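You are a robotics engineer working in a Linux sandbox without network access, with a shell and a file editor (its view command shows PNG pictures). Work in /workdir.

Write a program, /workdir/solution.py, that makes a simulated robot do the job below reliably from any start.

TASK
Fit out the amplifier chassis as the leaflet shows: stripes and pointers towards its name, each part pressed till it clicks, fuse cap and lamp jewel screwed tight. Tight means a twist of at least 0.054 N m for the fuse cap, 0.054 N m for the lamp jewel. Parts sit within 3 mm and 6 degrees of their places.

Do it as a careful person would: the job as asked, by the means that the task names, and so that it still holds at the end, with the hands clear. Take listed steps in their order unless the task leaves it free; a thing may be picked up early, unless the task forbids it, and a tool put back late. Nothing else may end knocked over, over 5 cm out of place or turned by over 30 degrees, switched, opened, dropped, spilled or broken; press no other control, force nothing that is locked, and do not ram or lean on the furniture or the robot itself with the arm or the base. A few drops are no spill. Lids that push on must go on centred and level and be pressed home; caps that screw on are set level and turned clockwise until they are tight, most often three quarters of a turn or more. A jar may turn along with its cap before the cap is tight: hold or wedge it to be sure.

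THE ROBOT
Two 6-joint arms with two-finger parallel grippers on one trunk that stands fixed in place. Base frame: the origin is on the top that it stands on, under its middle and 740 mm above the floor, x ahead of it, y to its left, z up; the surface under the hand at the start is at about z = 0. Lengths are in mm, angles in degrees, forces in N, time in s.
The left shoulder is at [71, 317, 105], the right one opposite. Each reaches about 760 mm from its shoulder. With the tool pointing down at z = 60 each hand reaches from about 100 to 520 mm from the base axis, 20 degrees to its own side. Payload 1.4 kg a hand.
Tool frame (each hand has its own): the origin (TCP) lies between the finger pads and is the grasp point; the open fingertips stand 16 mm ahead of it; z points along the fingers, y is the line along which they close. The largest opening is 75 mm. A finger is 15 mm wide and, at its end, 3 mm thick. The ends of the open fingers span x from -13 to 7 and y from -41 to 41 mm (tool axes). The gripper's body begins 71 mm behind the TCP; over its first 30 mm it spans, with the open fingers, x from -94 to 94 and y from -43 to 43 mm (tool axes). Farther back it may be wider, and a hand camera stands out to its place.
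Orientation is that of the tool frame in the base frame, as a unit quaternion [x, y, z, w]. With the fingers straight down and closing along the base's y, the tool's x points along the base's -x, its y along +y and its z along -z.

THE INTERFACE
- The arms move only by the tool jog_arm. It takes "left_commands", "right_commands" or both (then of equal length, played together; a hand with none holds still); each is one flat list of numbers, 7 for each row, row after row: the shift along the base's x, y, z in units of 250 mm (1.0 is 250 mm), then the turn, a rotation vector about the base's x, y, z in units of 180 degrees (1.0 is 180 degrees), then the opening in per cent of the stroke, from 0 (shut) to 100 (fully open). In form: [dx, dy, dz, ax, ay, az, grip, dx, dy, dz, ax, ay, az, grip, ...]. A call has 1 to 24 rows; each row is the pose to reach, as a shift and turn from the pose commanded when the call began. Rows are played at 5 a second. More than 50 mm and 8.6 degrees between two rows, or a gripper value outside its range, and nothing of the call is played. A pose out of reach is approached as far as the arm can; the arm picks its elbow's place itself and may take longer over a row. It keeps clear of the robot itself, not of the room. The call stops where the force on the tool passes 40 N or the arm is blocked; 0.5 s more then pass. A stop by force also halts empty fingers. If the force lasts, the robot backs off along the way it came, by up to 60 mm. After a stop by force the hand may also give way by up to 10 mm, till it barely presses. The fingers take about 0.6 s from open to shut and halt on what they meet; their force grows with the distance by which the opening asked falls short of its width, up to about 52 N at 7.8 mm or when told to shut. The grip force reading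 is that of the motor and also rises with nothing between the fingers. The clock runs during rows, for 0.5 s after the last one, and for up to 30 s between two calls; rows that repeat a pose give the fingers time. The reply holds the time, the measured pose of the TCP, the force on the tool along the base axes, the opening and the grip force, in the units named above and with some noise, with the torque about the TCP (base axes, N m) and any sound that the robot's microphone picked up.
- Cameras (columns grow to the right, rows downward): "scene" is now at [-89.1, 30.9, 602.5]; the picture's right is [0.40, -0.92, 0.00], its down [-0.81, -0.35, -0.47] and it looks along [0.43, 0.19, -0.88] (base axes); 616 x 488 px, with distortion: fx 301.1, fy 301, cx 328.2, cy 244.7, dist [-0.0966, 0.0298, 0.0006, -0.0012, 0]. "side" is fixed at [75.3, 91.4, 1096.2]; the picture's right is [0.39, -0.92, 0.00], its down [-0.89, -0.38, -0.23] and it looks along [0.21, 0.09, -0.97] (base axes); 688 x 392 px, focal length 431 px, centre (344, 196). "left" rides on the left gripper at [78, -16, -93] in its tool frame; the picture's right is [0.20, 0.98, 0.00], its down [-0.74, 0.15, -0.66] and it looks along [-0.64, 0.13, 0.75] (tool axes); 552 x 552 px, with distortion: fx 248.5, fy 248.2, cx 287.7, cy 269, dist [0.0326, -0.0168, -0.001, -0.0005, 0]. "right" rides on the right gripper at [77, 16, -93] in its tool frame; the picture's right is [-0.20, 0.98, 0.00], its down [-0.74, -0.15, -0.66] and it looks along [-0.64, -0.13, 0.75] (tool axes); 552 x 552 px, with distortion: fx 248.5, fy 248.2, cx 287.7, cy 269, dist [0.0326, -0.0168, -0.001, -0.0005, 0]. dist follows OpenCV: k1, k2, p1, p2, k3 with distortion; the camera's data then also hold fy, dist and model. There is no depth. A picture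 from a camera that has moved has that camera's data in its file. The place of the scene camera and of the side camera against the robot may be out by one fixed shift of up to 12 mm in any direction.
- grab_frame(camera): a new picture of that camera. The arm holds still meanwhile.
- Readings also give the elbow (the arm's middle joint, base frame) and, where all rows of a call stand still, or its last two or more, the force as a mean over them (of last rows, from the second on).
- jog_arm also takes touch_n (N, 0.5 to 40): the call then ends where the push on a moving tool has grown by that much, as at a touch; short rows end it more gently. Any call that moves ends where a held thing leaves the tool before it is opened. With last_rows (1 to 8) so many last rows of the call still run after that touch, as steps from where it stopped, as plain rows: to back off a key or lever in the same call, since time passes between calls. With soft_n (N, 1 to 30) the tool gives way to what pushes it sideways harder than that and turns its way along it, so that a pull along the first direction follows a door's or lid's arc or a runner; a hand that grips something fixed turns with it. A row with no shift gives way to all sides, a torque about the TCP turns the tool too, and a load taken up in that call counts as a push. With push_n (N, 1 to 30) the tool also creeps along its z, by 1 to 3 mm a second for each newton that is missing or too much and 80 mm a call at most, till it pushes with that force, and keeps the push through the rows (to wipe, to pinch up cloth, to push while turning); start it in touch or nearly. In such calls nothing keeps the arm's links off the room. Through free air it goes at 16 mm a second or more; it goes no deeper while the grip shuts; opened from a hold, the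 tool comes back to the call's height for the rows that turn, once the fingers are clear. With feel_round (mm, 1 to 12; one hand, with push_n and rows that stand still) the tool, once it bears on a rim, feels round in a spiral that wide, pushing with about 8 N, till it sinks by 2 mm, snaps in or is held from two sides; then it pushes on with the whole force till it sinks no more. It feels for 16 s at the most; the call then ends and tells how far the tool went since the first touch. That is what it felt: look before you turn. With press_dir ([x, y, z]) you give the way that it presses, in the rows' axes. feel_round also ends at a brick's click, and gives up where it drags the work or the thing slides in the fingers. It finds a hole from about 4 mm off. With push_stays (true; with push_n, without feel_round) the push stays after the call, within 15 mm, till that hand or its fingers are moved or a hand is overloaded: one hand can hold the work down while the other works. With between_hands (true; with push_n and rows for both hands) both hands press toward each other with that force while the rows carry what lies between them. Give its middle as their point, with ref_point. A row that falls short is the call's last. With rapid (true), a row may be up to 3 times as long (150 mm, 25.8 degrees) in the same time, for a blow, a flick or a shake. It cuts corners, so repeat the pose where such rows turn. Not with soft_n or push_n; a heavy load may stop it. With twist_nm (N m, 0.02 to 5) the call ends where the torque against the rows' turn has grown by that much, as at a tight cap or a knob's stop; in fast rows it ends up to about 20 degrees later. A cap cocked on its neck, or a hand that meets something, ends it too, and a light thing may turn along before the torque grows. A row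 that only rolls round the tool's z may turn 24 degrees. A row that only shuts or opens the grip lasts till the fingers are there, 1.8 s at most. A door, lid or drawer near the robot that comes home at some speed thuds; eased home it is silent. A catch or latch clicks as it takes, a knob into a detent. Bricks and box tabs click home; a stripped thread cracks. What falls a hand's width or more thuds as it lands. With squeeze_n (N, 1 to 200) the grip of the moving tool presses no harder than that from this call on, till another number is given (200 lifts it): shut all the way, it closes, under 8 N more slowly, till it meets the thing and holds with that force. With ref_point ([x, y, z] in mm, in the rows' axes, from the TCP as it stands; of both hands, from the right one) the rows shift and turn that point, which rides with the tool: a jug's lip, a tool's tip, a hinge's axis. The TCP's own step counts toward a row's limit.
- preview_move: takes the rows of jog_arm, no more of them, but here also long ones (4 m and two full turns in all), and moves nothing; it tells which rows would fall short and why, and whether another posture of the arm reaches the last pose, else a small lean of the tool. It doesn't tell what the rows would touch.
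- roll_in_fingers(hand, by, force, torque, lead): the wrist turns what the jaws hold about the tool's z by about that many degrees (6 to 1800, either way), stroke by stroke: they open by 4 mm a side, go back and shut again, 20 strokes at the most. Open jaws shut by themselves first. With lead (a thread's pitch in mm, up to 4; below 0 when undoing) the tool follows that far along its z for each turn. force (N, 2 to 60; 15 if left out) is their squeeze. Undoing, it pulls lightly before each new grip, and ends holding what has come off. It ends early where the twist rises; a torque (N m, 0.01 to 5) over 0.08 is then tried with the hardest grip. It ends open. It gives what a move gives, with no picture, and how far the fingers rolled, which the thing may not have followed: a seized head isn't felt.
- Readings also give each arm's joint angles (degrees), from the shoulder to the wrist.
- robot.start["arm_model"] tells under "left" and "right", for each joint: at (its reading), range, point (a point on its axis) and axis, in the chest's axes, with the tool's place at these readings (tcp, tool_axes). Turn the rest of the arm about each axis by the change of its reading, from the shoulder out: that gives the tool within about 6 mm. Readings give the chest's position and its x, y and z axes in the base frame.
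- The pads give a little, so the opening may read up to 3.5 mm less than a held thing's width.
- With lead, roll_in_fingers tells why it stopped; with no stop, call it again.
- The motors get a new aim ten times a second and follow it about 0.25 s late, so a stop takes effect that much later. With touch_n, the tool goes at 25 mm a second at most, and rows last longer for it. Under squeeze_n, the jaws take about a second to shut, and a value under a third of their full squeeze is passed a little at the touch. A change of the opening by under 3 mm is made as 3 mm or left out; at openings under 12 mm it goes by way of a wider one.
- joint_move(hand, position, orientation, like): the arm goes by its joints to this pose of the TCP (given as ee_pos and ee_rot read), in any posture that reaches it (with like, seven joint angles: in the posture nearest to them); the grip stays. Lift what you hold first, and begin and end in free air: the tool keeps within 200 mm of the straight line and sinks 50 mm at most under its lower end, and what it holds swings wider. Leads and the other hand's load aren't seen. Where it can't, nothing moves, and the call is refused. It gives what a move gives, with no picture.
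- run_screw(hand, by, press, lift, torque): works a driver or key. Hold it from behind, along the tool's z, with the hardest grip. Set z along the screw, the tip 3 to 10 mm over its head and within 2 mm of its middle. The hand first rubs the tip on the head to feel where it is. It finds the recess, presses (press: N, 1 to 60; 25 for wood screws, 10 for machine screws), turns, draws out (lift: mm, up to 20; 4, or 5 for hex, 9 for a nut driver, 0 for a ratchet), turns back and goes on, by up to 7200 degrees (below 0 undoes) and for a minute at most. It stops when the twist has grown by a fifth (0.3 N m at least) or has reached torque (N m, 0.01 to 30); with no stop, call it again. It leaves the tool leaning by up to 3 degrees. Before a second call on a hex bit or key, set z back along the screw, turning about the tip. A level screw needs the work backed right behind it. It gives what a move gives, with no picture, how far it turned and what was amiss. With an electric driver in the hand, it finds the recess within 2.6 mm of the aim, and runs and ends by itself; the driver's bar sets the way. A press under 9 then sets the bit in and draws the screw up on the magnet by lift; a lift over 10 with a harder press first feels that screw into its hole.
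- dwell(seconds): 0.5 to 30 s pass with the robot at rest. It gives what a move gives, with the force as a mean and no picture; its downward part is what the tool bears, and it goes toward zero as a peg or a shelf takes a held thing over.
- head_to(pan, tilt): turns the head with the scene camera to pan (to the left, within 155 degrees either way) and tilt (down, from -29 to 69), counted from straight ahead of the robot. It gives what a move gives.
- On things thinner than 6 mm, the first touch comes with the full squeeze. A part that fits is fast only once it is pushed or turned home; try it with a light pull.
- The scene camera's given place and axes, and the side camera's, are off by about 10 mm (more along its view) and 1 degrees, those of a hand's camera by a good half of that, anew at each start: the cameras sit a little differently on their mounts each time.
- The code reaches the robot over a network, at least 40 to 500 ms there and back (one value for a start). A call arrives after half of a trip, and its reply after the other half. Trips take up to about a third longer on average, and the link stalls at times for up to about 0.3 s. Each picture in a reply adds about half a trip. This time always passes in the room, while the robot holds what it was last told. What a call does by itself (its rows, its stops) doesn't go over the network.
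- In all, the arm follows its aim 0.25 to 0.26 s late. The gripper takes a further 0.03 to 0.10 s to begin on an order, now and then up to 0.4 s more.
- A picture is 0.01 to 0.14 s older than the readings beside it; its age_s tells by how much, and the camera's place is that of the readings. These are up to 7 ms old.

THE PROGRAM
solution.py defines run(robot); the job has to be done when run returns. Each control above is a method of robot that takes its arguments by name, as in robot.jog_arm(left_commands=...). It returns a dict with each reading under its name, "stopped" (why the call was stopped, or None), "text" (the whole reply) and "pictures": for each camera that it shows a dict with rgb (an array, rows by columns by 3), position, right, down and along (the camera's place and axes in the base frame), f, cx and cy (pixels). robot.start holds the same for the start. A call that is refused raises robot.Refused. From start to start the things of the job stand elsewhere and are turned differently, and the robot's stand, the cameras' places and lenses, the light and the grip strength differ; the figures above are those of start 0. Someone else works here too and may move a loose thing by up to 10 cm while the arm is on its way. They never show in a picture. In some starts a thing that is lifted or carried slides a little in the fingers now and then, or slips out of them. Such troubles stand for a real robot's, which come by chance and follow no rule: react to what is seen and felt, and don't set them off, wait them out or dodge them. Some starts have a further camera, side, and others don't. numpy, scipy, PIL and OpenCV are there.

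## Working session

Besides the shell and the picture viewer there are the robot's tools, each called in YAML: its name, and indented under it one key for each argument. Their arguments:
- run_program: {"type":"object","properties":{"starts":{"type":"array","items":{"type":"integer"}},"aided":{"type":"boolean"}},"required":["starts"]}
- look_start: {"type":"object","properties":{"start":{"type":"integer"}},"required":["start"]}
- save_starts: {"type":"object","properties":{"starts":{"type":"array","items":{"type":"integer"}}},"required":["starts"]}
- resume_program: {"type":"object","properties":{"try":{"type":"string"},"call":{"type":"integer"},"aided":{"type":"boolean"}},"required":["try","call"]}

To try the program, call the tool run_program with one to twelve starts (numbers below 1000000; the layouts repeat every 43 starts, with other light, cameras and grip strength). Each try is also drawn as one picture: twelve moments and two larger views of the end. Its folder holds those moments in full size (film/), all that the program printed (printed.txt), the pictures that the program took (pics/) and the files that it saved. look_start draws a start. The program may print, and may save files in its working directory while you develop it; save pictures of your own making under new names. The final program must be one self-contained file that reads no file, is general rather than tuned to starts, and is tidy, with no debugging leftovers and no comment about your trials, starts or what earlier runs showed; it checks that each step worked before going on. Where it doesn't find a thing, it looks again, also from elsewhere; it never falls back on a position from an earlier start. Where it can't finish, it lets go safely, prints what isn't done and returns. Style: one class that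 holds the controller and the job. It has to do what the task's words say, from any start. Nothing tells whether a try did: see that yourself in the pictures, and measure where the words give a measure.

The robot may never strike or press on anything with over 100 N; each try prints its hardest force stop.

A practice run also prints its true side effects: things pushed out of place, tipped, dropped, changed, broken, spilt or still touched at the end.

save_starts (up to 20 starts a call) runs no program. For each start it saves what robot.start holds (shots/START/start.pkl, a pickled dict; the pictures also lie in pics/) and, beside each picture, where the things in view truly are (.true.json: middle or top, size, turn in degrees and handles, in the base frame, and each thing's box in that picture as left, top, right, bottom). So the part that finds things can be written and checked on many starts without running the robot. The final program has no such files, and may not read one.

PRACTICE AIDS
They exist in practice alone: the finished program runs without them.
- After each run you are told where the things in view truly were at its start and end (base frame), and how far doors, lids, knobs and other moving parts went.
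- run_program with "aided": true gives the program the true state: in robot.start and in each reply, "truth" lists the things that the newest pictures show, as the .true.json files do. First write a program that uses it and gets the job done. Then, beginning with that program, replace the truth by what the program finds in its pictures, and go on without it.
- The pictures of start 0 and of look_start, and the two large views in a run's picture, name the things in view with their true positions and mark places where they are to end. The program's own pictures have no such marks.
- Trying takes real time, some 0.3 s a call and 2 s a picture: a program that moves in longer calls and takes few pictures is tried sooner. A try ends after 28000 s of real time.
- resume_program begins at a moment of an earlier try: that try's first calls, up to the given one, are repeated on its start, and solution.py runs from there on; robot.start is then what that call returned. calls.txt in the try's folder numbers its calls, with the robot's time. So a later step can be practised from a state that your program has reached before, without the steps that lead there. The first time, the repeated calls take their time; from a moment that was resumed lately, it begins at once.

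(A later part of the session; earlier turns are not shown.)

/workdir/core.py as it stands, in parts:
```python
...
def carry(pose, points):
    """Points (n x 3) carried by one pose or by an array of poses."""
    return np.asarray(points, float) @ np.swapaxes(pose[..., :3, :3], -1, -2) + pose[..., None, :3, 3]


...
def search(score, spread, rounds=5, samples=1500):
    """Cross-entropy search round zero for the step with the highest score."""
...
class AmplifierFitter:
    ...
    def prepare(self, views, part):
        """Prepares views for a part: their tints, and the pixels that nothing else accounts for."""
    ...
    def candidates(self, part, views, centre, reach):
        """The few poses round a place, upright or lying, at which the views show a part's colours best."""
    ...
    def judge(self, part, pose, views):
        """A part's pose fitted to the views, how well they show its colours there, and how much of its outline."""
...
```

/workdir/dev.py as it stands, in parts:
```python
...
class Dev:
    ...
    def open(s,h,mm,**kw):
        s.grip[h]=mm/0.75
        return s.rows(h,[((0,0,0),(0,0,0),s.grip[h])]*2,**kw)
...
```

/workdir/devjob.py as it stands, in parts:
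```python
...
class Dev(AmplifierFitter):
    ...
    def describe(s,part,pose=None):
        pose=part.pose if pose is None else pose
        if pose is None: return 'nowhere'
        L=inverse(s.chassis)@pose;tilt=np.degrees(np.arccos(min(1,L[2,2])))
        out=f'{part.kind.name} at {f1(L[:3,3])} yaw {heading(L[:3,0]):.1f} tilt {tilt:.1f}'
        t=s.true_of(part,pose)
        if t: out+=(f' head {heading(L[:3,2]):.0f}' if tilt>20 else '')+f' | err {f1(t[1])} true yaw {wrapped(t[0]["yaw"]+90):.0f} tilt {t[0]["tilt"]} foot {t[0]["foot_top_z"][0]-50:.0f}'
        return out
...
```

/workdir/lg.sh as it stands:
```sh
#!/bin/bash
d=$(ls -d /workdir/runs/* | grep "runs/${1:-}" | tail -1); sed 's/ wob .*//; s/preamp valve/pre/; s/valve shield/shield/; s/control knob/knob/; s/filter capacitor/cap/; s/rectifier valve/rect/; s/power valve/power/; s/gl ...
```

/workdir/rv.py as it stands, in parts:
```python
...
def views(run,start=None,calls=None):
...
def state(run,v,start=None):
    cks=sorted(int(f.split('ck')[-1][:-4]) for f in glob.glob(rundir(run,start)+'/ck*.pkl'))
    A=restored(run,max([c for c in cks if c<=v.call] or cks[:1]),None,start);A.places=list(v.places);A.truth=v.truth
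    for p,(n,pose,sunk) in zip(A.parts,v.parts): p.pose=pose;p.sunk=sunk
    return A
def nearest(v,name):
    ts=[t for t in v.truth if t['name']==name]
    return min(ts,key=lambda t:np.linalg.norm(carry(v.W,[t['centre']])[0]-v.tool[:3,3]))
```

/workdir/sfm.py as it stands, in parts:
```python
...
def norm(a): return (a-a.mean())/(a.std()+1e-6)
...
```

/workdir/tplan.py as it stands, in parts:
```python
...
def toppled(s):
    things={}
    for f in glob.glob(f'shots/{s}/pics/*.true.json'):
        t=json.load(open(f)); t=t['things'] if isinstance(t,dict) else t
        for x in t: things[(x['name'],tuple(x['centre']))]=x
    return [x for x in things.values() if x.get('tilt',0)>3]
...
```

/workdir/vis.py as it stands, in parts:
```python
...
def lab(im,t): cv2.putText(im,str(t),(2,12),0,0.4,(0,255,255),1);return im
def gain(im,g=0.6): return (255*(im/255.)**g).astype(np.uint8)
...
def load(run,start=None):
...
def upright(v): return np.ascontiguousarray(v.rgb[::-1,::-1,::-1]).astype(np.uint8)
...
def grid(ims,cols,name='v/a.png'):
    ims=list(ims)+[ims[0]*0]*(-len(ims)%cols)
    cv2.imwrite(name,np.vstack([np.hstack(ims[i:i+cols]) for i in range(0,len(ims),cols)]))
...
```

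```bash
cd /workdir; W=165 ./lg.sh "030_start42\$" | awk '($1>=85 && $1<=160) || ($1>=640 && $1<=757)' | grep -v -E "gap" | cut -c1-165 | head -70
```

```text
 88 242s settle [-0.9 -0.2 -1.2] [-0.6 -0.5 -1.7] [0.1 -0.8 0.2] q [-41.5 15.2 94.1 69.1 91.4 80.7]
 89 242s held cap at [0 388.4 -18.5] yaw 120.6 | err [-1.1 -0.6 0.5] T 121 tilt 0 foot -19 sup 0.55 0.55 apart 0.5 marks 0
 92 249s held cap at [0.2 388.2 -26.7] yaw 120.6 | err [0.2 -0.8 0.3] T 121 tilt 0 foot -27 sup 0.54 0.54 apart 0.6 marks 0
 94 257s lower [0.7 1 -0.3] F [1 1.5 2.6]
 99 264s m True 0.61 0.63 cap at [0.3 390 -43.1] yaw 120.6 | err [-1.6 0 -0.1] T 121 tilt 0 foot -43 known marks 0
 99 264s === seat 0 cap cpu 39
 99 264s plan cap [0.3 390 -43.1] left cost 4.8 tilt 20 az -90 h 63 yaw 0 final 0.2s
 99 264s plan cap [0.2 230.1 -42.9] left cost 5.2 tilt 10 az -20 h 64 yaw 0 final 0.2s
 99 264s PICK left cap at [0.3 390 -43.1] yaw 120.6 | err [-1.6 0 -0.1] T 121 tilt 0 foot -43
 104 280s m True 0.62 0.54 cap at [0.5 390.3 -43.1] yaw 120.6 | err [-1.5 0.3 -0.1] T 121 tilt 0 foot -43 known marks 0
 107 287s m True 0.56 0.53 cap at [0.2 390.5 -43] yaw 120.6 | err [-1.8 0.4 0] T 121 tilt 0 foot -43 known marks 0
 109 293s opening 31.7
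 109 293s PUT [72 -31 0] yaw 0
 114 308s held cap at [71.2 -30.4 23.9] yaw -0.2 tilt 0.7 | err [-0.5 1.4 0.9] T 0 tilt 1 foot 23 sup 0.56 0.48 apart 1.3 marks 8
 117 315s held cap at [73 -30.1 16.4] yaw 0 tilt 0.2 | err [0.1 0.8 0.4] T 0 tilt 0 foot 15 sup 0.56 0.48 apart 1.2 marks 7
 119 322s lower [0.2 -0.7 9.9] F [1.7 0.5 2.1]
 122 329s ! heard: snap
 123 332s press True [-0.1 -0.5 0.8]
 125 336s === seat 1 cap cpu 41
 125 336s plan cap [0.2 230.2 -42.9] left cost 4.5 tilt 10 az -10 h 64 yaw 0 final 0.2s
 125 336s PICK left cap at [0.2 230.2 -42.9] yaw 9.8 | err [-97.4 -231.4 20.1] T 142 tilt 103 foot -51
 130 355s settle [0.1 -0.7 2] [1.2 -0.1 0.6] [-0.5 0.3 0] q [-6.2 -1 107.4 61.8 89.8 -4]
 131 355s m False 0.12 0.26 cap at [0.1 230.2 -42.9] yaw 9.8 | err [-97.4 -231.4 20.1] T 142 tilt 103 foot -51 known marks 2
 132 358s SETBACK a cap is not where it was
 132 358s === seat 1 cap cpu 42
 132 358s LOCATE cap [0.1 230.2 -42.9]
 140 372s match cap at [92.1 442.2 -28.6] yaw -121.2 tilt 101.3 head 59 | err [11.5 12.4 -9.8] T 142 tilt 103 foot -51
 148 391s match cap at [79.6 427.7 -15.2] yaw -127.5 tilt 103.8 head 59 | err [-1 -2.4 2] T 142 tilt 103 foot -51
 148 391s m True 0.66 0.38 cap at [79.6 427.8 -15.2] yaw -127.5 tilt 103.8 head 59 | err [-1 -2.4 2] T 142 tilt 103 foot -51 marks 0
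 148 391s plan cap [79.6 427.8 -15.2] left cost 42.2 tilt 120 az -10 h 47 yaw 10 via [-47.1 460.7 -33.6] 2.1s
 148 391s PICK left cap at [79.6 427.8 -15.2] yaw -127.5 tilt 103.8 head 59 | err [-1 -2.4 2] T 142 tilt 103 foot -51
 153 410s m True 0.59 0.44 cap at [79.5 427.8 -15.3] yaw -127.1 tilt 103.7 head 60 | err [-1.4 -2.1 2] T 142 tilt 103 foot -51 marks 0
 156 417s m True 0.49 0.41 cap at [79.6 428.1 -15.4] yaw -127.3 tilt 103.6 head 60 | err [-1.2 -1.9 1.9] T 142 tilt 103 foot -51 marks 0
 159 424s m True 0.46 0.40 cap at [79.4 428.6 -15.6] yaw -127.1 tilt 103.7 head 60 | err [-1.5 -1.3 1.7] T 142 tilt 103 foot -51 marks 0
 640 1689s m True 0.50 0.40 shield at [-160.5 -210.4 -50] yaw -0.4 | err [-0.4 -0.3 0] T -6 tilt 0 foot -50 marks 3
 644 1704s settle [0.3 -0.8 0.9] [0.2 0.9 -0.8] [0 -0.5 0] q [73.9 35.3 73.1 60.8 95.7 35.6]
 645 1704s m True 0.36 0.34 shield at [-160.6 -210.3 -49.9] yaw -0.4 | err [-0.6 -0.3 0.1] T -6 tilt 0 foot -50 marks 2
 647 1709s opening 26.5
 647 1709s PUT [-70 18 -1.5] yaw 20
 650 1718s held shield at [-70.4 18.1 72.4] yaw 20.1 | err [-0.4 0.1 -0.6] T 14 tilt 0 foot 72 sup 0.37 0.33 apart 1.5 marks 10
 653 1724s held shield at [-70.8 18.7 64.5] yaw 20.3 tilt 0.2 | err [-0.7 0.7 -0.5] T 14 tilt 0 foot 64 sup 0.37 0.32 apart 1.3 marks 10
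 656 1738s lower [0 -0.5 0.9] F [0.3 -0.2 2.6]
 660 1748s ! heard: snap
 661 1751s press True [-0.3 -0.1 -0.2]
 663 1755s === seat 11 fuse cpu 92
 663 1755s plan fuse [-78.5 -230.5 -44.6] right cost 7.3 tilt 20 az -210 h 39 yaw 10 final 0.1s
 663 1755s PICK right fuse at [-78.5 -230.5 -44.6] yaw -0.1 | err [-1.5 -0.5 0.4] T 0 tilt 0 foot -45
 670 1779s m False 04 0.24 fuse at [-78.6 -230.7 -44.6] yaw -0.1 | err [-1.6 -0.7 0.4] T 0 tilt 0 foot -45 marks 5
 671 1782s SETBACK a fuse is not where it was
 671 1782s === seat 11 fuse cpu 92
 671 1782s LOCATE fuse [-78.6 -230.7 -44.6]
 680 1801s match fuse at [-127.9 -321 -42.1] yaw -90.2 tilt 90 head 90 | err [-50.2 -75.3 -13.1] T 0 tilt 0 foot -45
 689 1820s match fuse at [-127.6 -309.6 -42.1] yaw -89.9 tilt 90 head -90 | err [-49.9 -96 -13.1] T 0 tilt 0 foot -45
 689 1820s m True 0.37 0.56 fuse at [-127.6 -307.7 -42.1] yaw -90 tilt 90 head -90 | err [-50 -94.1 -13.1] T 0 tilt 0 foot -45 marks 0
 689 1820s plan fuse NONE 0.1s
 689 1820s plan fuse cap [-78.7 -310.7 -44.2] right cost 10.4 tilt 0 az -240 h 19 yaw 30 via [-40 -100 0] 0.1s
 689 1820s plan fuse cap [-78.7 -310.7 -44.2] right cost 10.5 tilt 10 az 50 h 19 yaw 230 via [40 -220 -45] 0.1s
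 689 1820s plan fuse cap [-78.7 -310.7 -44.2] right cost 11.1 tilt 0 az -10 h 19 yaw 190 via [-140 -140 -50] 0.1s
 689 1820s plan fuse cap [-78.7 -310.7 -44.2] right cost 11.1 tilt 10 az -80 h 19 yaw 210 via [-140 -70 -50] 0.1s
 689 1820s plan fuse cap [-78.7 -310.7 -44.2] right cost 9.8 tilt 0 az -40 h 19 yaw 350 via [40 -290 -45] 0.1s
 689 1820s plan fuse cap [-78.7 -310.7 -44.2] right cost 10.6 tilt 0 az -20 h 19 yaw 160 via [-140 0 -50] 0.1s
 689 1820s plan fuse cap [-78.7 -310.7 -44.2] right cost 10 tilt 0 az 70 h 19 yaw 10 via [30 -360 -45] 0.1s
 689 1820s plan fuse cap [-78.7 -310.7 -44.2] left cost 12.3 tilt 20 az 50 h 19 yaw 180 via [-140 70 -50] 0.1s
 689 1820s PICK right fuse cap at [-78.7 -310.7 -44.2] yaw -0.1 | err [-1.7 -0.7 0.3] T 0 tilt 0 foot -45
 694 1837s m True 0.78 0.56 fuse cap at [-76.6 -311 -45] yaw -0.1 | err [0.4 -1 -0.5] T 0 tilt 0 foot -45 marks 0
 697 1844s m True 0.66 0.54 fuse cap at [-76.3 -311 -44.9] yaw -0.1 | err [0.7 -1 -0.4] T 0 tilt 0 foot -45 marks 0
 699 1850s opening 20.9
 699 1850s PUT [40 -290 -45] yaw 350
 702 1857s held fuse cap at [40.1 -289.7 -32.9] yaw -10.3 tilt 0.2 | err [0.1 -1.7 -0.4] T -11 tilt 0 foot -33 sup 0.49 0.52 apart 0.7 marks 0
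 705 1864s held fuse cap at [40 -290.1 -41.9] yaw -10.4 | err [0 -1 -0.4] T -11 tilt 0 foot -42 sup 0.46 0.48 apart 3.3 marks 0
```

```bash
cd /workdir; cat > t31.py <<'E'
import re,glob,collections,numpy as np
R=collections.defaultdict(list)
for d in sorted(glob.glob('runs/0[23]*_start*/log.txt')):
    if int(d[5:8])<26: continue
    survey=True
    for l in open(d):
        if '===' in l or 'LOCATE' in l: survey=False
        m=re.search(r'(\d+) +\d+s +measure (\w+) (\S+) (\S+) (.*?) at .*? tilt (\S+)(.*err \[(.*?)\])?',l)
        if m:
            e=np.linalg.norm([float(x) for x in m[8].split()]) if m[8] else None
            ly=float(m[6])>20
            R[(m[5],'survey' if survey else 'lying' if ly else 'up','?' if e is None else 'there' if e<15 else 'absent')].append((float(m[3]),float(m[4]),d[5:16],m[1]))
for k in sorted(R):
    a=np.array([x[:2] for x in R[k]])
    print(k,len(a),'paint',np.percentile(a[:,0],[0,5,50,100]).round(2),'sup',np.percentile(a[:,1],[0,5,50,100]).round(2))
E
python3 t31.py; ./lg.sh '030_start42$' | head -4 | cut -c1-150
```

```text
 42 102s m True 0.88 0.65 cap at [0.1 230 -43] yaw 48.1 | err [0 0.1 0] T 10 tilt 0 foot -43 marks 0
 42 102s m False 0.02 0.17 cap at [-0.2 390.2 -43] yaw 0.1 | err [-98.7 -71.4 20] T 140 tilt 103 foot -51 marks 0
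 42 102s m True 0.72 0.54 power at [77.1 230.2 -42.8] yaw -5.9 | err [0.1 0.2 0.2] T -5 tilt 0 foot -43 marks 0
 42 102s m False 01 0.21 power at [77 310.3 -43] yaw 0.1 | err [-7.8 -31.8 30] T -8 tilt 92 foot -49 marks 0Traceback (most recent call last):
  File "/workdir/t31.py", line 12, in <module>
    R[(m[5],'survey' if survey else 'lying' if ly else 'up','?' if e is None else 'there' if e<15 else 'absent')].append((float(m[3]),float(m[4]),d[5:16],m[1]))
                                                                                                                                      ~~~~~^^^^^^
ValueError: could not convert string to float: 'filter'
```

```bash
cd /workdir; W=165 ./lg.sh "030_start42\$" | awk '($1>=42 && $1<=88)' | grep -v -E "gap|^ 42 .* m " | cut -c1-165 | head -40; sed -i 's/measure (\\w+) (\\S+) (\\S+) /measure (\\w+) (-?[\\d.]+) ([\\d.]+) /' t31.py; python3 t31.py
```

```text
 42 102s LOCATE cap [-0.2 390.2 -43]
 42 102s match cap at [0.4 229.3 -43.8] yaw -0.3 tilt 0.7 | err [0.1 -0.4 -0.8] T 10 tilt 0 foot -43
 50 134s match cap at [1 231.1 -45] yaw -0.3 tilt 0.3 | err [0.8 1 -2] T 10 tilt 0 foot -43
 50 134s m True 0.33 0.72 cap at [0 230.1 -42.9] yaw 9.8 | err [0 0 0.1] T 10 tilt 0 foot -43 known marks 0
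 50 134s LOCATE power [77.1 310.3 -43]
 50 134s match power at [42.4 357.9 -27.6] yaw 160.5 tilt 91.4 head -19 | err [-1.1 1.2 0.3] T -8 tilt 92 foot -49
 58 156s match power at [42.1 359.5 -28.6] yaw 159.2 tilt 90.9 head -21 | err [-1.8 1.9 -0.3] T -8 tilt 92 foot -49
 58 156s m True 0.65 0.31 power at [42.1 359.5 -28.6] yaw 159.2 tilt 90.9 head -21 | err [-1.8 1.9 -0.3] T -8 tilt 92 foot -49 marks 2
 58 156s LOCATE rect [77.2 390.3 -43]
 58 156s match rect at [68 433.4 -20.1] yaw -61.9 tilt 99.3 head 118 | err [0.4 -0.8 1] T 108 tilt 101 foot -65
 66 178s match rect at [67.9 434 -20.3] yaw -60.5 tilt 99 head 119 | err [-0.7 -0.7 1] T 108 tilt 101 foot -65
 66 178s m True 0.80 0.32 rect at [67.9 434 -20.2] yaw -60.5 tilt 99.1 head 119 | err [-0.7 -0.7 1.1] T 108 tilt 101 foot -65 marks 0
 66 178s === seat 0 cap cpu 36
 70 188s m True 0.33 0.48 cap at [0.1 230.2 -43.2] yaw 8.8 | err [0.1 0.2 -0.2] T 10 tilt 0 foot -43 known marks 0
 70 188s plan cap [0.1 230.2 -43.2] left cost 23.1 tilt 0 az 0 h 64 yaw 120 via [-0.3 390.1 -43] 0.3s
 70 188s plan cap [0.4 230.1 -42.9] left cost 23.1 tilt 0 az 0 h 64 yaw 120 via [-0.3 390.1 -43] 0.3s
 70 188s PICK left cap at [0.1 230.2 -43.2] yaw 8.8 | err [0.1 0.2 -0.2] T 10 tilt 0 foot -43
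 75 202s m True 0.31 0.65 cap at [0 230 -43.1] yaw 9.1 | err [0 0 -0.1] T 10 tilt 0 foot -43 known marks 2
 78 209s m True 0.21 0.48 cap at [0 230.1 -43.1] yaw 9.1 | err [-0.1 0.1 -0.1] T 10 tilt 0 foot -43 known marks 0
 81 216s m True 0.20 0.52 cap at [0.1 230.1 -43.2] yaw 9.2 | err [0 0.1 -0.2] T 10 tilt 0 foot -43 known marks 0
 84 225s opening 31.9
 84 225s PUT [-0.3 390.1 -43] yaw 120
 88 242s settle [-0.9 -0.2 -1.2] [-0.6 -0.5 -1.7] [0.1 -0.8 0.2] q [-41.5 15.2 94.1 69.1 91.4 80.7]
('control knob', 'survey', 'there') 45 paint [0.52 0.61 0.88 0.95] sup [0.56 0.58 0.64 0.68]
('control knob', 'up', 'absent') 1 paint [0.05 0.05 0.05 0.05] sup [0.04 0.04 0.04 0.04]
('control knob', 'up', 'there') 63 paint [0.39 0.44 0.78 0.87] sup [0.5  0.51 0.62 0.69]
('filter capacitor', 'lying', 'there') 40 paint [0.07 0.41 0.63 0.89] sup [0.34 0.34 0.44 0.67]
('filter capacitor', 'survey', 'absent') 8 paint [-0.09 -0.09 -0.02  0.06] sup [0.13 0.13 0.18 0.21]
('filter capacitor', 'survey', 'there') 22 paint [0.57 0.62 0.84 0.88] sup [0.49 0.55 0.62 0.68]
('filter capacitor', 'up', 'absent') 10 paint [-0.01  0.05  0.3   0.46] sup [0.09 0.13 0.24 0.7 ]
('filter capacitor', 'up', 'there') 106 paint [0.2  0.32 0.62 0.82] sup [0.37 0.43 0.54 0.72]
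('fuse cap', 'survey', 'there') 15 paint [0.86 0.87 0.93 0.95] sup [0.63 0.63 0.65 0.69]
('fuse cap', 'up', 'there') 26 paint [0.43 0.44 0.66 0.82] sup [0.35 0.38 0.47 0.64]
('glass fuse', 'lying', 'absent') 1 paint [0.37 0.37 0.37 0.37] sup [0.56 0.56 0.56 0.56]
('glass fuse', 'survey', '?') 1 paint [0.43 0.43 0.43 0.43] sup [0.48 0.48 0.48 0.48]
('glass fuse', 'survey', 'there') 14 paint [0.17 0.24 0.4  0.53] sup [0.34 0.39 0.48 0.55]
('glass fuse', 'up', 'there') 18 paint [-0.06 -0.04  0.44  0.66] sup [0.17 0.22 0.26 0.46]
('lamp jewel', 'survey', '?') 14 paint [0.28 0.28 0.83 0.91] sup [0.45 0.51 0.62 0.66]
('lamp jewel', 'survey', 'there') 1 paint [0.82 0.82 0.82 0.82] sup [0.64 0.64 0.64 0.64]
('lamp jewel', 'up', '?') 22 paint [0.05 0.66 0.78 0.9 ] sup [0.05 0.41 0.55 0.67]
('lamp jewel', 'up', 'there') 4 paint [0.66 0.68 0.78 0.78] sup [0.43 0.44 0.5  0.59]
('power valve', 'lying', 'absent') 1 paint [0.51 0.51 0.51 0.51] sup [0.23 0.23 0.23 0.23]
('power valve', 'lying', 'there') 44 paint [0.06 0.2  0.6  0.82] sup [0.11 0.17 0.33 0.59]
('power valve', 'survey', 'absent') 5 paint [-0.01 -0.01  0.01  0.02] sup [0.16 0.16 0.2  0.21]
('power valve', 'survey', 'there') 25 paint [0.61 0.61 0.73 0.84] sup [0.42 0.42 0.51 0.59]
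('power valve', 'up', 'absent') 3 paint [0.03 0.04 0.13 0.47] sup [0.06 0.07 0.13 0.14]
('power valve', 'up', 'there') 90 paint [0.22 0.32 0.66 0.81] sup [0.2  0.31 0.43 0.56]
('preamp valve', 'survey', 'there') 45 paint [0.72 0.76 0.85 0.91] sup [0.32 0.41 0.53 0.7 ]
('preamp valve', 'up', 'there') 95 paint [0.21 0.35 0.56 0.82] sup [0.09 0.17 0.39 0.62]
('rectifier valve', 'lying', 'absent') 1 paint [0.1 0.1 0.1 0.1] sup [0.09 0.09 0.09 0.09]
('rectifier valve', 'lying', 'there') 49 paint [0.21 0.34 0.63 0.8 ] sup [0.13 0.24 0.35 0.49]
('rectifier valve', 'survey', 'absent') 10 paint [-0.05 -0.02  0.02  0.17] sup [0.13 0.14 0.18 0.2 ]
('rectifier valve', 'survey', 'there') 6 paint [0.39 0.4  0.46 0.62] sup [0.39 0.4  0.47 0.5 ]
('rectifier valve', 'up', 'absent') 5 paint [-0.08 -0.03  0.24  0.27] sup [0.09 0.09 0.12 0.23]
('rectifier valve', 'up', 'there') 48 paint [0.25 0.26 0.54 0.8 ] sup [0.29 0.31 0.43 0.54]
('valve shield', 'survey', 'there') 45 paint [0.6  0.66 0.74 0.84] sup [0.35 0.37 0.42 0.48]
('valve shield', 'up', 'there') 76 paint [-0.01  0.22  0.53  0.76] sup [0.28 0.31 0.37 0.65]
```

```bash
cd /workdir; W=165 ./lg.sh "030_start15\$" | awk '($1>=42 && $1<=260)' | grep -E "LOC|match|SETB|plan" | cut -c1-165 | head -60
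```

```text
 49 112s match None
 53 120s match None
 57 132s match rect at [128.6 62.9 -29] yaw -71.3 tilt 96.5 head 110 | err [105.2 -462.3 -3.6] T -140 tilt 86 foot -61
 65 148s match None
 69 156s match None
 73 166s match None
 77 174s match None
 82 188s match None
 86 196s match None
 91 209s match None
 95 218s match None
 99 226s match None
 103 235s match None
 107 244s match None
 111 254s match rect at [138.4 328.8 -50.1] yaw 0.9 | err [135.7 -242.3 29.9] T -140 tilt 86 foot -61
 119 272s match None
 123 278s LOCATE rect [77.3 390.7 -43]
 131 291s match None
 136 302s match None
 140 312s match rect at [-40.2 538.9 -35.5] yaw 39.8 tilt 85.6 head 40 | err [-1.6 1.2 -0.8] T -140 tilt 86 foot -61
 148 328s match None
 152 337s match None
 156 345s match None
 160 354s match None
 164 365s match None
 168 373s match None
 172 382s match None
 176 392s match None
 180 402s match None
 184 410s match None
 188 420s match rect at [324 169.1 -40.1] yaw -179.5 tilt 80.3 head -176 | err [270.5 -407.4 -0.9] T -140 tilt 86 foot -61
 196 438s match None
 200 445s SETBACK a rect is not to be found
 200 445s LOCATE rect [77 390.9 -43]
 208 459s match rect at [-37 528.6 -27.7] yaw -131.1 tilt 105.2 head 48 | err [-4.7 -5.1 -9.6] T -140 tilt 86 foot -61
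 216 476s match rect at [-38.1 541.7 -34.8] yaw 44 tilt 77.9 head 42 | err [-1.2 4.5 6.5] T -140 tilt 86 foot -61
 220 486s plan cap [1.1 230.4 -43] left cost 9.3 tilt 20 az -40 h 63 yaw 0 final 0.2s
 220 486s plan cap [0.1 390.9 -43] left cost 9.1 tilt 20 az -30 h 49 yaw 0 final 0.2s
 247 554s plan cap [1.2 230.4 -43] left cost 6.4 tilt 20 az -80 h 49 yaw 0 final 0.2s
```

```bash
cd /workdir; cat > t30.py <<'E'
from rv import *
import sys
st=int(sys.argv[2]);calls=[int(x) for x in sys.argv[3:]]
grid([lab(cv2.resize(gain(upright(v),0.7),(480,480)),f'{st} {v.call}') for v in views(int(sys.argv[1]),st,calls)],min(3,len(calls)))
E
python3 t30.py 30 15 140 144 148 208 212 216
```

```text
(no output)
```

View /workdir/v/a.png

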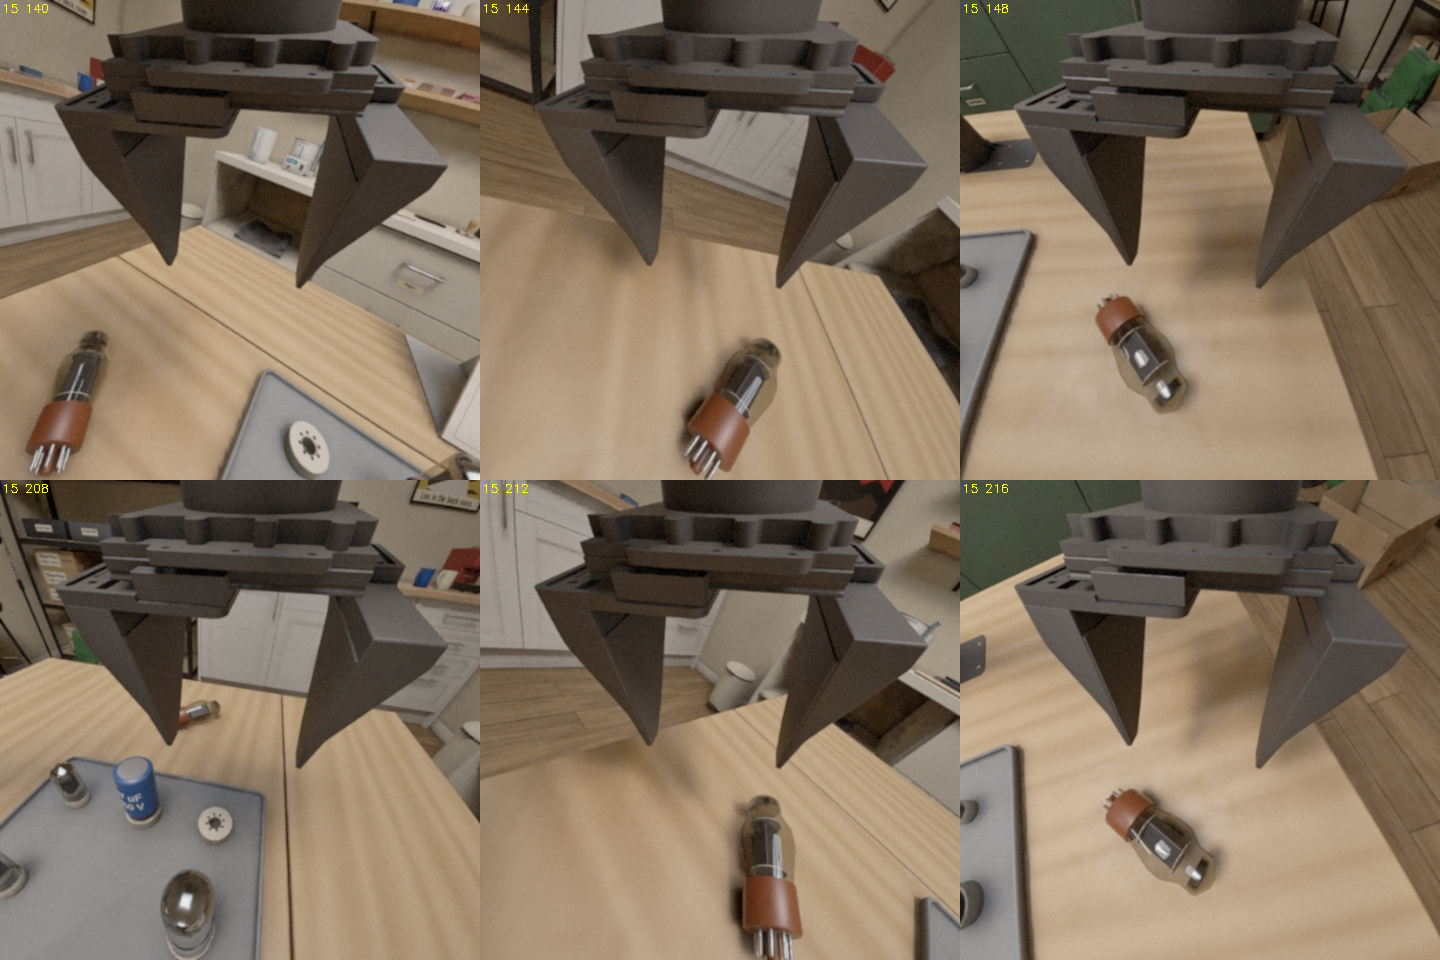

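```bash
cd /workdir; cat > t32.py <<'E'
from rv import *
for calls in ((144,148),(212,216)):
    V=views(30,15,calls);A=state(30,V[-1],15)
    p=next(p for p in A.parts if p.kind.name=='rectifier valve');p.pose=None
    t=nearest(V[0],'rectifier valve');c=carry(V[0].W,[t['centre']])[0];print(t,[v.grey_level for v in V],[list(v.fixes) for v in V])
    A.prepare(V,p);p.sunk=0;p.spot=None
    for vs in (V,V[:1],V[1:]):
      for pose in A.candidates(p,vs,c,30):
        a=A.describe(p,pose);r=A.judge(p,pose,vs);print(len(vs),a[16:],'\n   ->',A.describe(p,r[0])[16:],A.last_sure)
E
python3 t32.py | cut -c1-170
```

```text
{'name': 'rectifier valve', 'centre': [339.0, 569.0, 19.0], 'size': [39.0, 39.0, 98.0], 'yaw': 130.0, 'tilt': 86, 'foot_top_z': [-11.0, 48.0]} [array([112.5, 109.1, 104.9
2 at [-10.0 577.5 -50.2] yaw 0.9 tilt 1.8 | err [-9.9 9.8 29.8] true yaw -140 tilt 86 foot -61 
   -> at [-9.7 577.2 -50.2] yaw 0.9 tilt 1.9 | err [-9.6 9.6 29.8] true yaw -140 tilt 86 foot -61 0.44 0.09
2 at [-32.6 537.3 -31.3] yaw 48.6 tilt 86.6 head 51 | err [-1.0 6.6 2.7] true yaw -140 tilt 86 foot -61 
   -> at [-39.5 540.0 -35.6] yaw 38.1 tilt 85.5 head 38 | err [-0.0 1.1 -0.8] true yaw -140 tilt 86 foot -61 0.62 0.40
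2 at [47.8 623.4 -30.8] yaw 44.7 tilt 90.7 head -137 | err [13.5 20.5 -0.4] true yaw -140 tilt 86 foot -61 
   -> at [53.4 623.7 -26.3] yaw 45.2 tilt 94.9 head -134 | err [20.9 19.2 0.5] true yaw -140 tilt 86 foot -61 0.34 0.16
2 at [3.1 566.9 -36.4] yaw -139.3 tilt 86.9 head -144 | err [-36.2 -30.0 -2.8] true yaw -140 tilt 86 foot -61 
   -> at [-0.0 569.2 -35.5] yaw -145.1 tilt 85.9 head -145 | err [-39.5 -27.2 -0.9] true yaw -140 tilt 86 foot -61 0.36 0.19
1 at [-11.6 580.5 -50.2] yaw 0.9 tilt 1.4 | err [-11.2 12.5 29.8] true yaw -140 tilt 86 foot -61 
   -> at [-10.1 577.5 -50.2] yaw 0.9 tilt 1.4 | err [-9.8 9.5 29.8] true yaw -140 tilt 86 foot -61 0.46 0.10
1 at [-29.7 535.5 -34.3] yaw 57.5 tilt 85.7 head 54 | err [-0.1 6.1 0.4] true yaw -140 tilt 86 foot -61 
   -> at [-35.2 538.6 -34.4] yaw 56.0 tilt 85.7 head 53 | err [-4.4 8.5 0.3] true yaw -140 tilt 86 foot -61 0.55 0.14
1 at [4.2 563.8 -42.4] yaw -141.4 tilt 78.6 head -149 | err [-36.3 -29.5 -1.7] true yaw -140 tilt 86 foot -61 
   -> at [2.6 566.8 -42.4] yaw -140.3 tilt 78.6 head -148 | err [-37.5 -27.3 -1.7] true yaw -140 tilt 86 foot -61 0.33 0.18
1 at [61.0 619.3 -30.7] yaw -148.7 tilt 89.6 head -148 | err [20.7 24.3 0.6] true yaw -140 tilt 86 foot -61 
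   -> at [61.9 619.0 -30.7] yaw -147.8 tilt 89.6 head -147 | err [22.0 23.3 0.7] true yaw -140 tilt 86 foot -61 0.42 0.13
1 at [14.7 589.2 -50.0] yaw 0.9 tilt 0.0 | err [16.0 20.0 30.0] true yaw -140 tilt 86 foot -61 
   -> at [15.6 590.2 -50.0] yaw 0.9 tilt 0.0 | err [16.9 21.0 30.0] true yaw -140 tilt 86 foot -61 0.43 0.14
1 at [-22.2 542.8 -49.7] yaw 0.9 tilt 0.7 | err [-21.5 -25.3 30.3] true yaw -140 tilt 86 foot -61 
   -> at [-18.9 546.0 -49.6] yaw 0.9 tilt 0.7 | err [-18.1 -22.1 30.4] true yaw -140 tilt 86 foot -61 0.34 0.08
1 at [-32.0 536.8 -36.7] yaw 49.3 tilt 81.0 head 53 | err [-1.6 6.4 2.0] true yaw -140 tilt 86 foot -61 
   -> at [-34.8 538.6 -36.7] yaw 47.5 tilt 81.0 head 51 | err [-3.1 7.2 2.0] true yaw -140 tilt 86 foot -61 0.74 0.16
1 at [77.3 598.3 -30.9] yaw -175.4 tilt 89.2 head -172 | err [30.1 21.8 0.7] true yaw -140 tilt 86 foot -61 
   -> at [77.0 594.2 -31.0] yaw -176.6 tilt 89.2 head -173 | err [29.7 18.7 0.7] true yaw -140 tilt 86 foot -61 0.28 0.09
1 at [-38.4 577.8 -27.9] yaw 122.4 tilt 92.8 head -56 | err [-10.6 -31.6 0.7] true yaw -140 tilt 86 foot -61 
   -> at [-39.0 581.0 -27.8] yaw 122.1 tilt 92.9 head -56 | err [-11.4 -28.6 0.7] true yaw -140 tilt 86 foot -61 0.30 0.11
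{'name': 'rectifier valve', 'centre': [339.0, 569.0, 19.0], 'size': [39.0, 39.0, 98.0], 'yaw': 130.0, 'tilt': 86, 'foot_top_z': [-11.0, 48.0]} [array([106.3, 103.8, 103.6
2 at [-2.6 589.2 -51.4] yaw 0.9 tilt 1.3 | err [-2.3 20.6 28.6] true yaw -140 tilt 86 foot -61 
   -> at [2.0 587.5 -51.2] yaw 0.9 tilt 1.3 | err [2.2 18.9 28.8] true yaw -140 tilt 86 foot -61 0.31 0.10
2 at [-22.6 539.6 -49.6] yaw 0.9 tilt 1.1 | err [-22.9 -29.2 30.4] true yaw -140 tilt 86 foot -61 
   -> at [-22.6 540.3 -49.6] yaw 0.9 tilt 1.1 | err [-22.9 -28.6 30.4] true yaw -140 tilt 86 foot -61 0.33 0.08
2 at [-35.5 537.6 -28.3] yaw 46.3 tilt 89.7 head 47 | err [-0.9 4.3 3.0] true yaw -140 tilt 86 foot -61 
   -> at [-39.2 538.7 -34.4] yaw 43.4 tilt 83.4 head 41 | err [-1.2 1.4 2.3] true yaw -140 tilt 86 foot -61 0.63 0.42
2 at [31.9 632.2 -32.5] yaw -119.3 tilt 88.4 head -120 | err [9.0 20.5 -0.1] true yaw -140 tilt 86 foot -61 
   -> at [47.3 621.4 -34.9] yaw -132.8 tilt 86.0 head -133 | err [15.4 16.3 -0.5] true yaw -140 tilt 86 foot -61 0.36 0.15
2 at [2.6 566.7 -28.1] yaw 40.3 tilt 95.7 head -145 | err [-36.9 -29.4 -2.0] true yaw -140 tilt 86 foot -61 
   -> at [-0.5 568.2 -34.1] yaw -144.0 tilt 86.3 head -144 | err [-39.5 -29.0 0.0] true yaw -140 tilt 86 foot -61 0.35 0.18
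1 at [-13.0 557.9 -50.7] yaw 0.9 tilt 1.2 | err [-12.5 -10.0 29.3] true yaw -140 tilt 86 foot -61 
   -> at [-13.4 556.5 -50.7] yaw 0.9 tilt 1.2 | err [-13.0 -11.4 29.2] true yaw -140 tilt 86 foot -61 0.36 0.07
1 at [-39.6 538.8 -20.3] yaw -135.0 tilt 97.2 head 44 | err [-3.6 3.7 4.6] true yaw -140 tilt 86 foot -61 
   -> at [-41.9 543.5 -20.4] yaw -145.3 tilt 97.2 head 34 | err [-0.5 1.5 4.5] true yaw -140 tilt 86 foot -61 0.51 0.21
1 at [52.0 578.4 -33.6] yaw 178.9 tilt 83.3 head 177 | err [4.6 12.0 3.1] true yaw -140 tilt 86 foot -61 
   -> at [52.7 585.9 -33.6] yaw -177.1 tilt 83.2 head -179 | err [5.3 16.1 3.1] true yaw -140 tilt 86 foot -61 0.39 0.11
1 at [-53.3 609.1 -19.8] yaw 146.6 tilt 101.3 head -22 | err [-7.5 21.9 1.6] true yaw -140 tilt 86 foot -61 
   -> at [-50.1 603.9 -19.8] yaw 146.1 tilt 101.3 head -23 | err [-4.6 16.3 1.6] true yaw -140 tilt 86 foot -61 0.35 0.11
1 at [-6.0 578.9 -50.1] yaw 0.9 tilt 0.2 | err [-5.0 9.9 29.9] true yaw -140 tilt 86 foot -61 
   -> at [-7.1 579.8 -50.1] yaw 0.9 tilt 0.2 | err [-6.0 10.9 29.9] true yaw -140 tilt 86 foot -61 0.42 0.07
1 at [-31.7 532.5 -42.2] yaw 50.9 tilt 79.7 head 56 | err [-3.7 3.5 -2.5] true yaw -140 tilt 86 foot -61 
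   -> at [-36.1 539.9 -42.2] yaw 44.8 tilt 79.7 head 50 | err [-4.0 7.8 -2.5] true yaw -140 tilt 86 foot -61 0.67 0.17
1 at [20.4 625.6 -28.6] yaw 62.1 tilt 92.4 head -117 | err [-0.4 12.8 0.4] true yaw -140 tilt 86 foot -61 
   -> at [26.7 625.9 -28.5] yaw 57.9 tilt 92.4 head -121 | err [2.7 14.9 0.4] true yaw -140 tilt 86 foot -61 0.40 0.09
```

```bash
cd /workdir; cat mklying.py | head -30; cat tplan.py; python3 - <<'E'
import pickle,numpy as np,sys
sys.path.insert(0,'/workdir')
L=pickle.load(open('/workdir/lying.pkl','rb'));print(type(L),list(L)[:3] if isinstance(L,dict) else L[:2])
k=list(L)[0];print(L[k] if len(str(L[k]))<900 else str(L[k])[:900])
E
```

```text
"""poses of toppled parts in the chassis frame, from the stored survey views"""
from rv import *
out={}
for st in STARTS:
    A,V,truth,W=data(st)
    A.kinds=KS;A.parts=[];A.seats=[];A.holders=[];A.lay_out();A.greys={h:[] for h in HANDS}
    for v in V: v.grey_level=A.grey_level(v)
    for p in A.parts: p.pose=A.where(p.slot);A.note_support(p)
    near=lambda p:[v for v in V if v.hand==p.slot.landmark][-5:]
    miss=[p for p in A.parts if not A.measure(p,near(p))]
    for p in miss: A.lose(p)
    for p in miss:
        T=A.best_match(p,near(p),p.last,280);p.pose=T
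        if T is None: print(st,p.kind.name,'none');continue
        L=inverse(A.chassis)@T;c=carry(L,[(0,0,HT[p.kind.name]/2)])[0]
        print(st,p.kind.name,f1(c+[0,0,50]),'axis',round(heading(L[:3,2])),'tilt',round(np.degrees(np.arccos(L[2,2]))))
        out.setdefault(st,{})[A.parts.index(p) if 0 else [k for k,q in enumerate(A.parts) if q is p][0]]=L
pickle.dump(out,open('lying.pkl','wb'))
"""dry run of the planner on the toppled layouts"""
from rv import *
import json,sys,time
LAY={(290,100):(7,24),(290,150):(9,29,35),(290,200):(16,21,37),(290,250):(3,),(340,0):(6,15,20,31,32),(340,100):(13,42),(340,150):(14,26,28,41),(340,200):(0,4,5,8,12,17,18,19,23,25,27,33,39,40),(340,250):(1,2,11,22,30,34,36,38),(340,300):(10,)}
L={s:k for k,v in LAY.items() for s in v}
LY=pickle.load(open('lying.pkl','rb'))
IDX={'filter capacitor':1,'rectifier valve':4,'power valve':3}
def toppled(s):
    things={}
    for f in glob.glob(f'shots/{s}/pics/*.true.json'):
        t=json.load(open(f)); t=t['things'] if isinstance(t,dict) else t
        for x in t: things[(x['name'],tuple(x['centre']))]=x
    return [x for x in things.values() if x.get('tilt',0)>3]
def world(s,flip=0):
    A=AmplifierFitter(SimpleNamespace(start=pickle.load(open('/workdir/shots/0/start.pkl','rb'))))
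    ch=shift(*L[s],50);A.set_landmark('chassis',ch)
    for hand,side in HANDS.items(): A.set_landmark(hand,ch@shift(0,-side*TRAY_OFFSET,-CHASSIS_TOP))
    A.lay_out()
    for p in A.parts: p.pose=A.where(p.slot);A.note_support(p);p.turn_known=True
    for x in toppled(s):
        k=IDX[x['name']];p=A.parts[k];known=LY.get(s,{}).get(k)
        head=heading(known[:3,2]) if known is not None and known[2,2]<0.5 else 180*flip
        p.pose=shift(*x['centre'])@turn('z',head)@turn('y',x['tilt'])@shift(0,0,-HT[x['name']]/2);A.note_support(p);p.turn_known=False
    return A
def desc(A,m):
    g=m.grasp;P=inverse(A.chassis)@A.where(m.spot)
    return f"{m.part.kind.name[:3]}:{m.hand[0]} c{m.cost:.0f} t{np.degrees(np.arccos(-g[2,2])):.0f} h{g[2,3]:.0f}"+('' if m.spot.final else f"->{'up' if is_upright(P) else 'ly'}({P[0,3]:.0f},{P[1,3]:.0f})")
def dry(A,upto=17,verbose=False):
    out=[];rng=np.random.default_rng(1)
    for step in A.steps():
        for n in range(12*len(step)):
            seats=[s for s in step if not s.done]
            if not seats or sum(s.done for s in A.seats)>=upto: break
            m=A.choose_move(seats)
            if m is None: return out+['STUCK '+seats[0].kind.name]
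            if verbose or not m.spot.final or m.cost>25: out.append(desc(A,m))
            p=m.part;p.pose=A.where(m.spot)@turn('z',m.yaw)
            if m.spot.final: m.spot.done=True
            A.note_support(p)
            if is_upright(p.pose) and not p.turn_known: p.pose=p.pose@turn('z',rng.uniform(0,360));p.turn_known=True
        else: return out+['LOOP']
    return out
def one(a):
    t=time.time();r=dry(world(*a[:2]),a[2]);return f'{a[:2]} {L[a[0]]} {time.time()-t:.0f}s '+' | '.join(r)
if __name__=='__main__':
    from multiprocessing import Pool
    upto=int(sys.argv[1]);starts=[int(x) for x in sys.argv[2:]] or [s for s in range(43) if toppled(s)]
    jobs=[(s,f,upto) for s in starts for f in ((0,) if s in LY and s not in (11,20) or not toppled(s) else (0,1))]
    with Pool(2) as P:
        for r in P.imap(one,jobs): print(r,flush=True)
<class 'dict'> [10, 11, 16]
{3: array([[ 8.97105124e-03, -9.99087698e-01,  4.17527499e-02,
         7.80014765e+01],
       [ 2.72059995e-01,  4.26179698e-02,  9.61336085e-01,
         3.29599995e+02],
       [-9.62238473e-01,  2.73505766e-03,  2.72194122e-01,
        -2.69979394e+01],
       [ 0.00000000e+00,  0.00000000e+00,  0.00000000e+00,
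         1.00000000e+00]]), 4: array([[-3.25399714e-02,  2.26963781e-01,  9.73359436e-01,
         9.94186082e+00],
       [ 1.93147627e-02,  9.73836099e-01, -2.26429223e-01,
         4.43074016e+02],
       [-9.99283789e-01,  1.14322061e-02, -3.60723504e-02,
        -2.22404959e+01],
       [ 0.00000000e+00,  0.00000000e+00,  0.00000000e+00,
         1.00000000e+00]])}
```

```bash
cd /workdir; cat > t33.py <<'E'
from tplan import *
for s in range(43):
    o=[]
    for x in toppled(s):
        c=np.array(x['centre'])-[*L[s],0];o.append(f"{x['name'][:3]} ({c[0]:.0f},{c[1]:.0f},{c[2]:.0f}) t{x['tilt']} y{x['yaw']:.0f}")
    if o: print(s,L[s],' | '.join(o))
for n,k in KS.items(): print(n,round(np.degrees(np.arccos(k.lying[2,2]))),carry(k.lying,[(0,0,HT[n]/2)])[0][2].round(1))
E
python3 t33.py
```

```text
1 (340, 250) rec (57,424,23) t86 y-112
2 (340, 250) rec (61,421,23) t86 y-73
4 (340, 200) rec (60,420,23) t86 y-75
5 (340, 200) fil (-12,423,21) t90 y-89 | rec (80,423,24) t86 y-66
6 (340, 0) rec (80,431,25) t97 y-117
7 (290, 100) fil (-13,423,21) t90 y-82
8 (340, 200) fil (-13,423,21) t90 y-89 | pow (84,355,21) t92 y89
9 (290, 150) fil (8,423,21) t90 y-89
10 (340, 300) rec (60,428,25) t93 y-87 | pow (81,369,33) t73 y132
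11 (340, 250) fil (-2,428,21) t90 y90 | rec (108,323,24) t86 y-159
13 (340, 100) rec (82,424,23) t86 y-87
14 (340, 150) fil (18,422,21) t90 y-96
15 (340, 0) rec (-1,569,19) t86 y130
16 (290, 200) rec (96,420,24) t86 y118 | pow (2,486,16) t92 y95
18 (340, 200) rec (73,543,19) t86 y27
20 (340, 0) rec (89,430,25) t96 y-43 | pow (82,355,21) t92 y-83
21 (290, 200) fil (-16,422,21) t90 y-84
22 (340, 250) rec (70,423,23) t86 y-72
23 (340, 200) fil (11,422,23) t92 y-82
26 (340, 150) rec (54,422,23) t86 y-97 | pow (84,356,21) t92 y-101
27 (340, 200) pow (85,351,21) t92 y65
28 (340, 150) rec (5,430,26) t94 y-74 | pow (87,342,21) t92 y-105
29 (290, 150) rec (67,422,24) t86 y6
31 (340, 0) rec (101,414,26) t92 y-94
32 (340, 0) fil (7,533,17) t90 y-86 | rec (104,349,25) t95 y-80
33 (340, 200) fil (4,424,21) t90 y-173
34 (340, 250) fil (34,426,21) t90 y-87 | rec (109,419,25) t95 y-20
35 (290, 150) fil (40,415,22) t90 y-177
36 (340, 250) fil (0,424,21) t90 y102
37 (290, 200) rec (72,424,23) t86 y-76
39 (340, 200) rec (73,423,23) t86 y124
40 (340, 200) rec (58,426,24) t86 y83
41 (340, 150) rec (92,420,24) t85 y-105
42 (340, 100) fil (99,461,24) t103 y50 | rec (45,477,21) t101 y18 | pow (85,342,21) t92 y-98
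filter capacitor 90 16.4
power valve 91 15.8
rectifier valve 86 18.6
preamp valve 90 10.6
valve shield 90 12.8
glass fuse 90 2.9
lamp jewel 90 10.6
fuse cap 90 11.1
control knob 100 12.3
```

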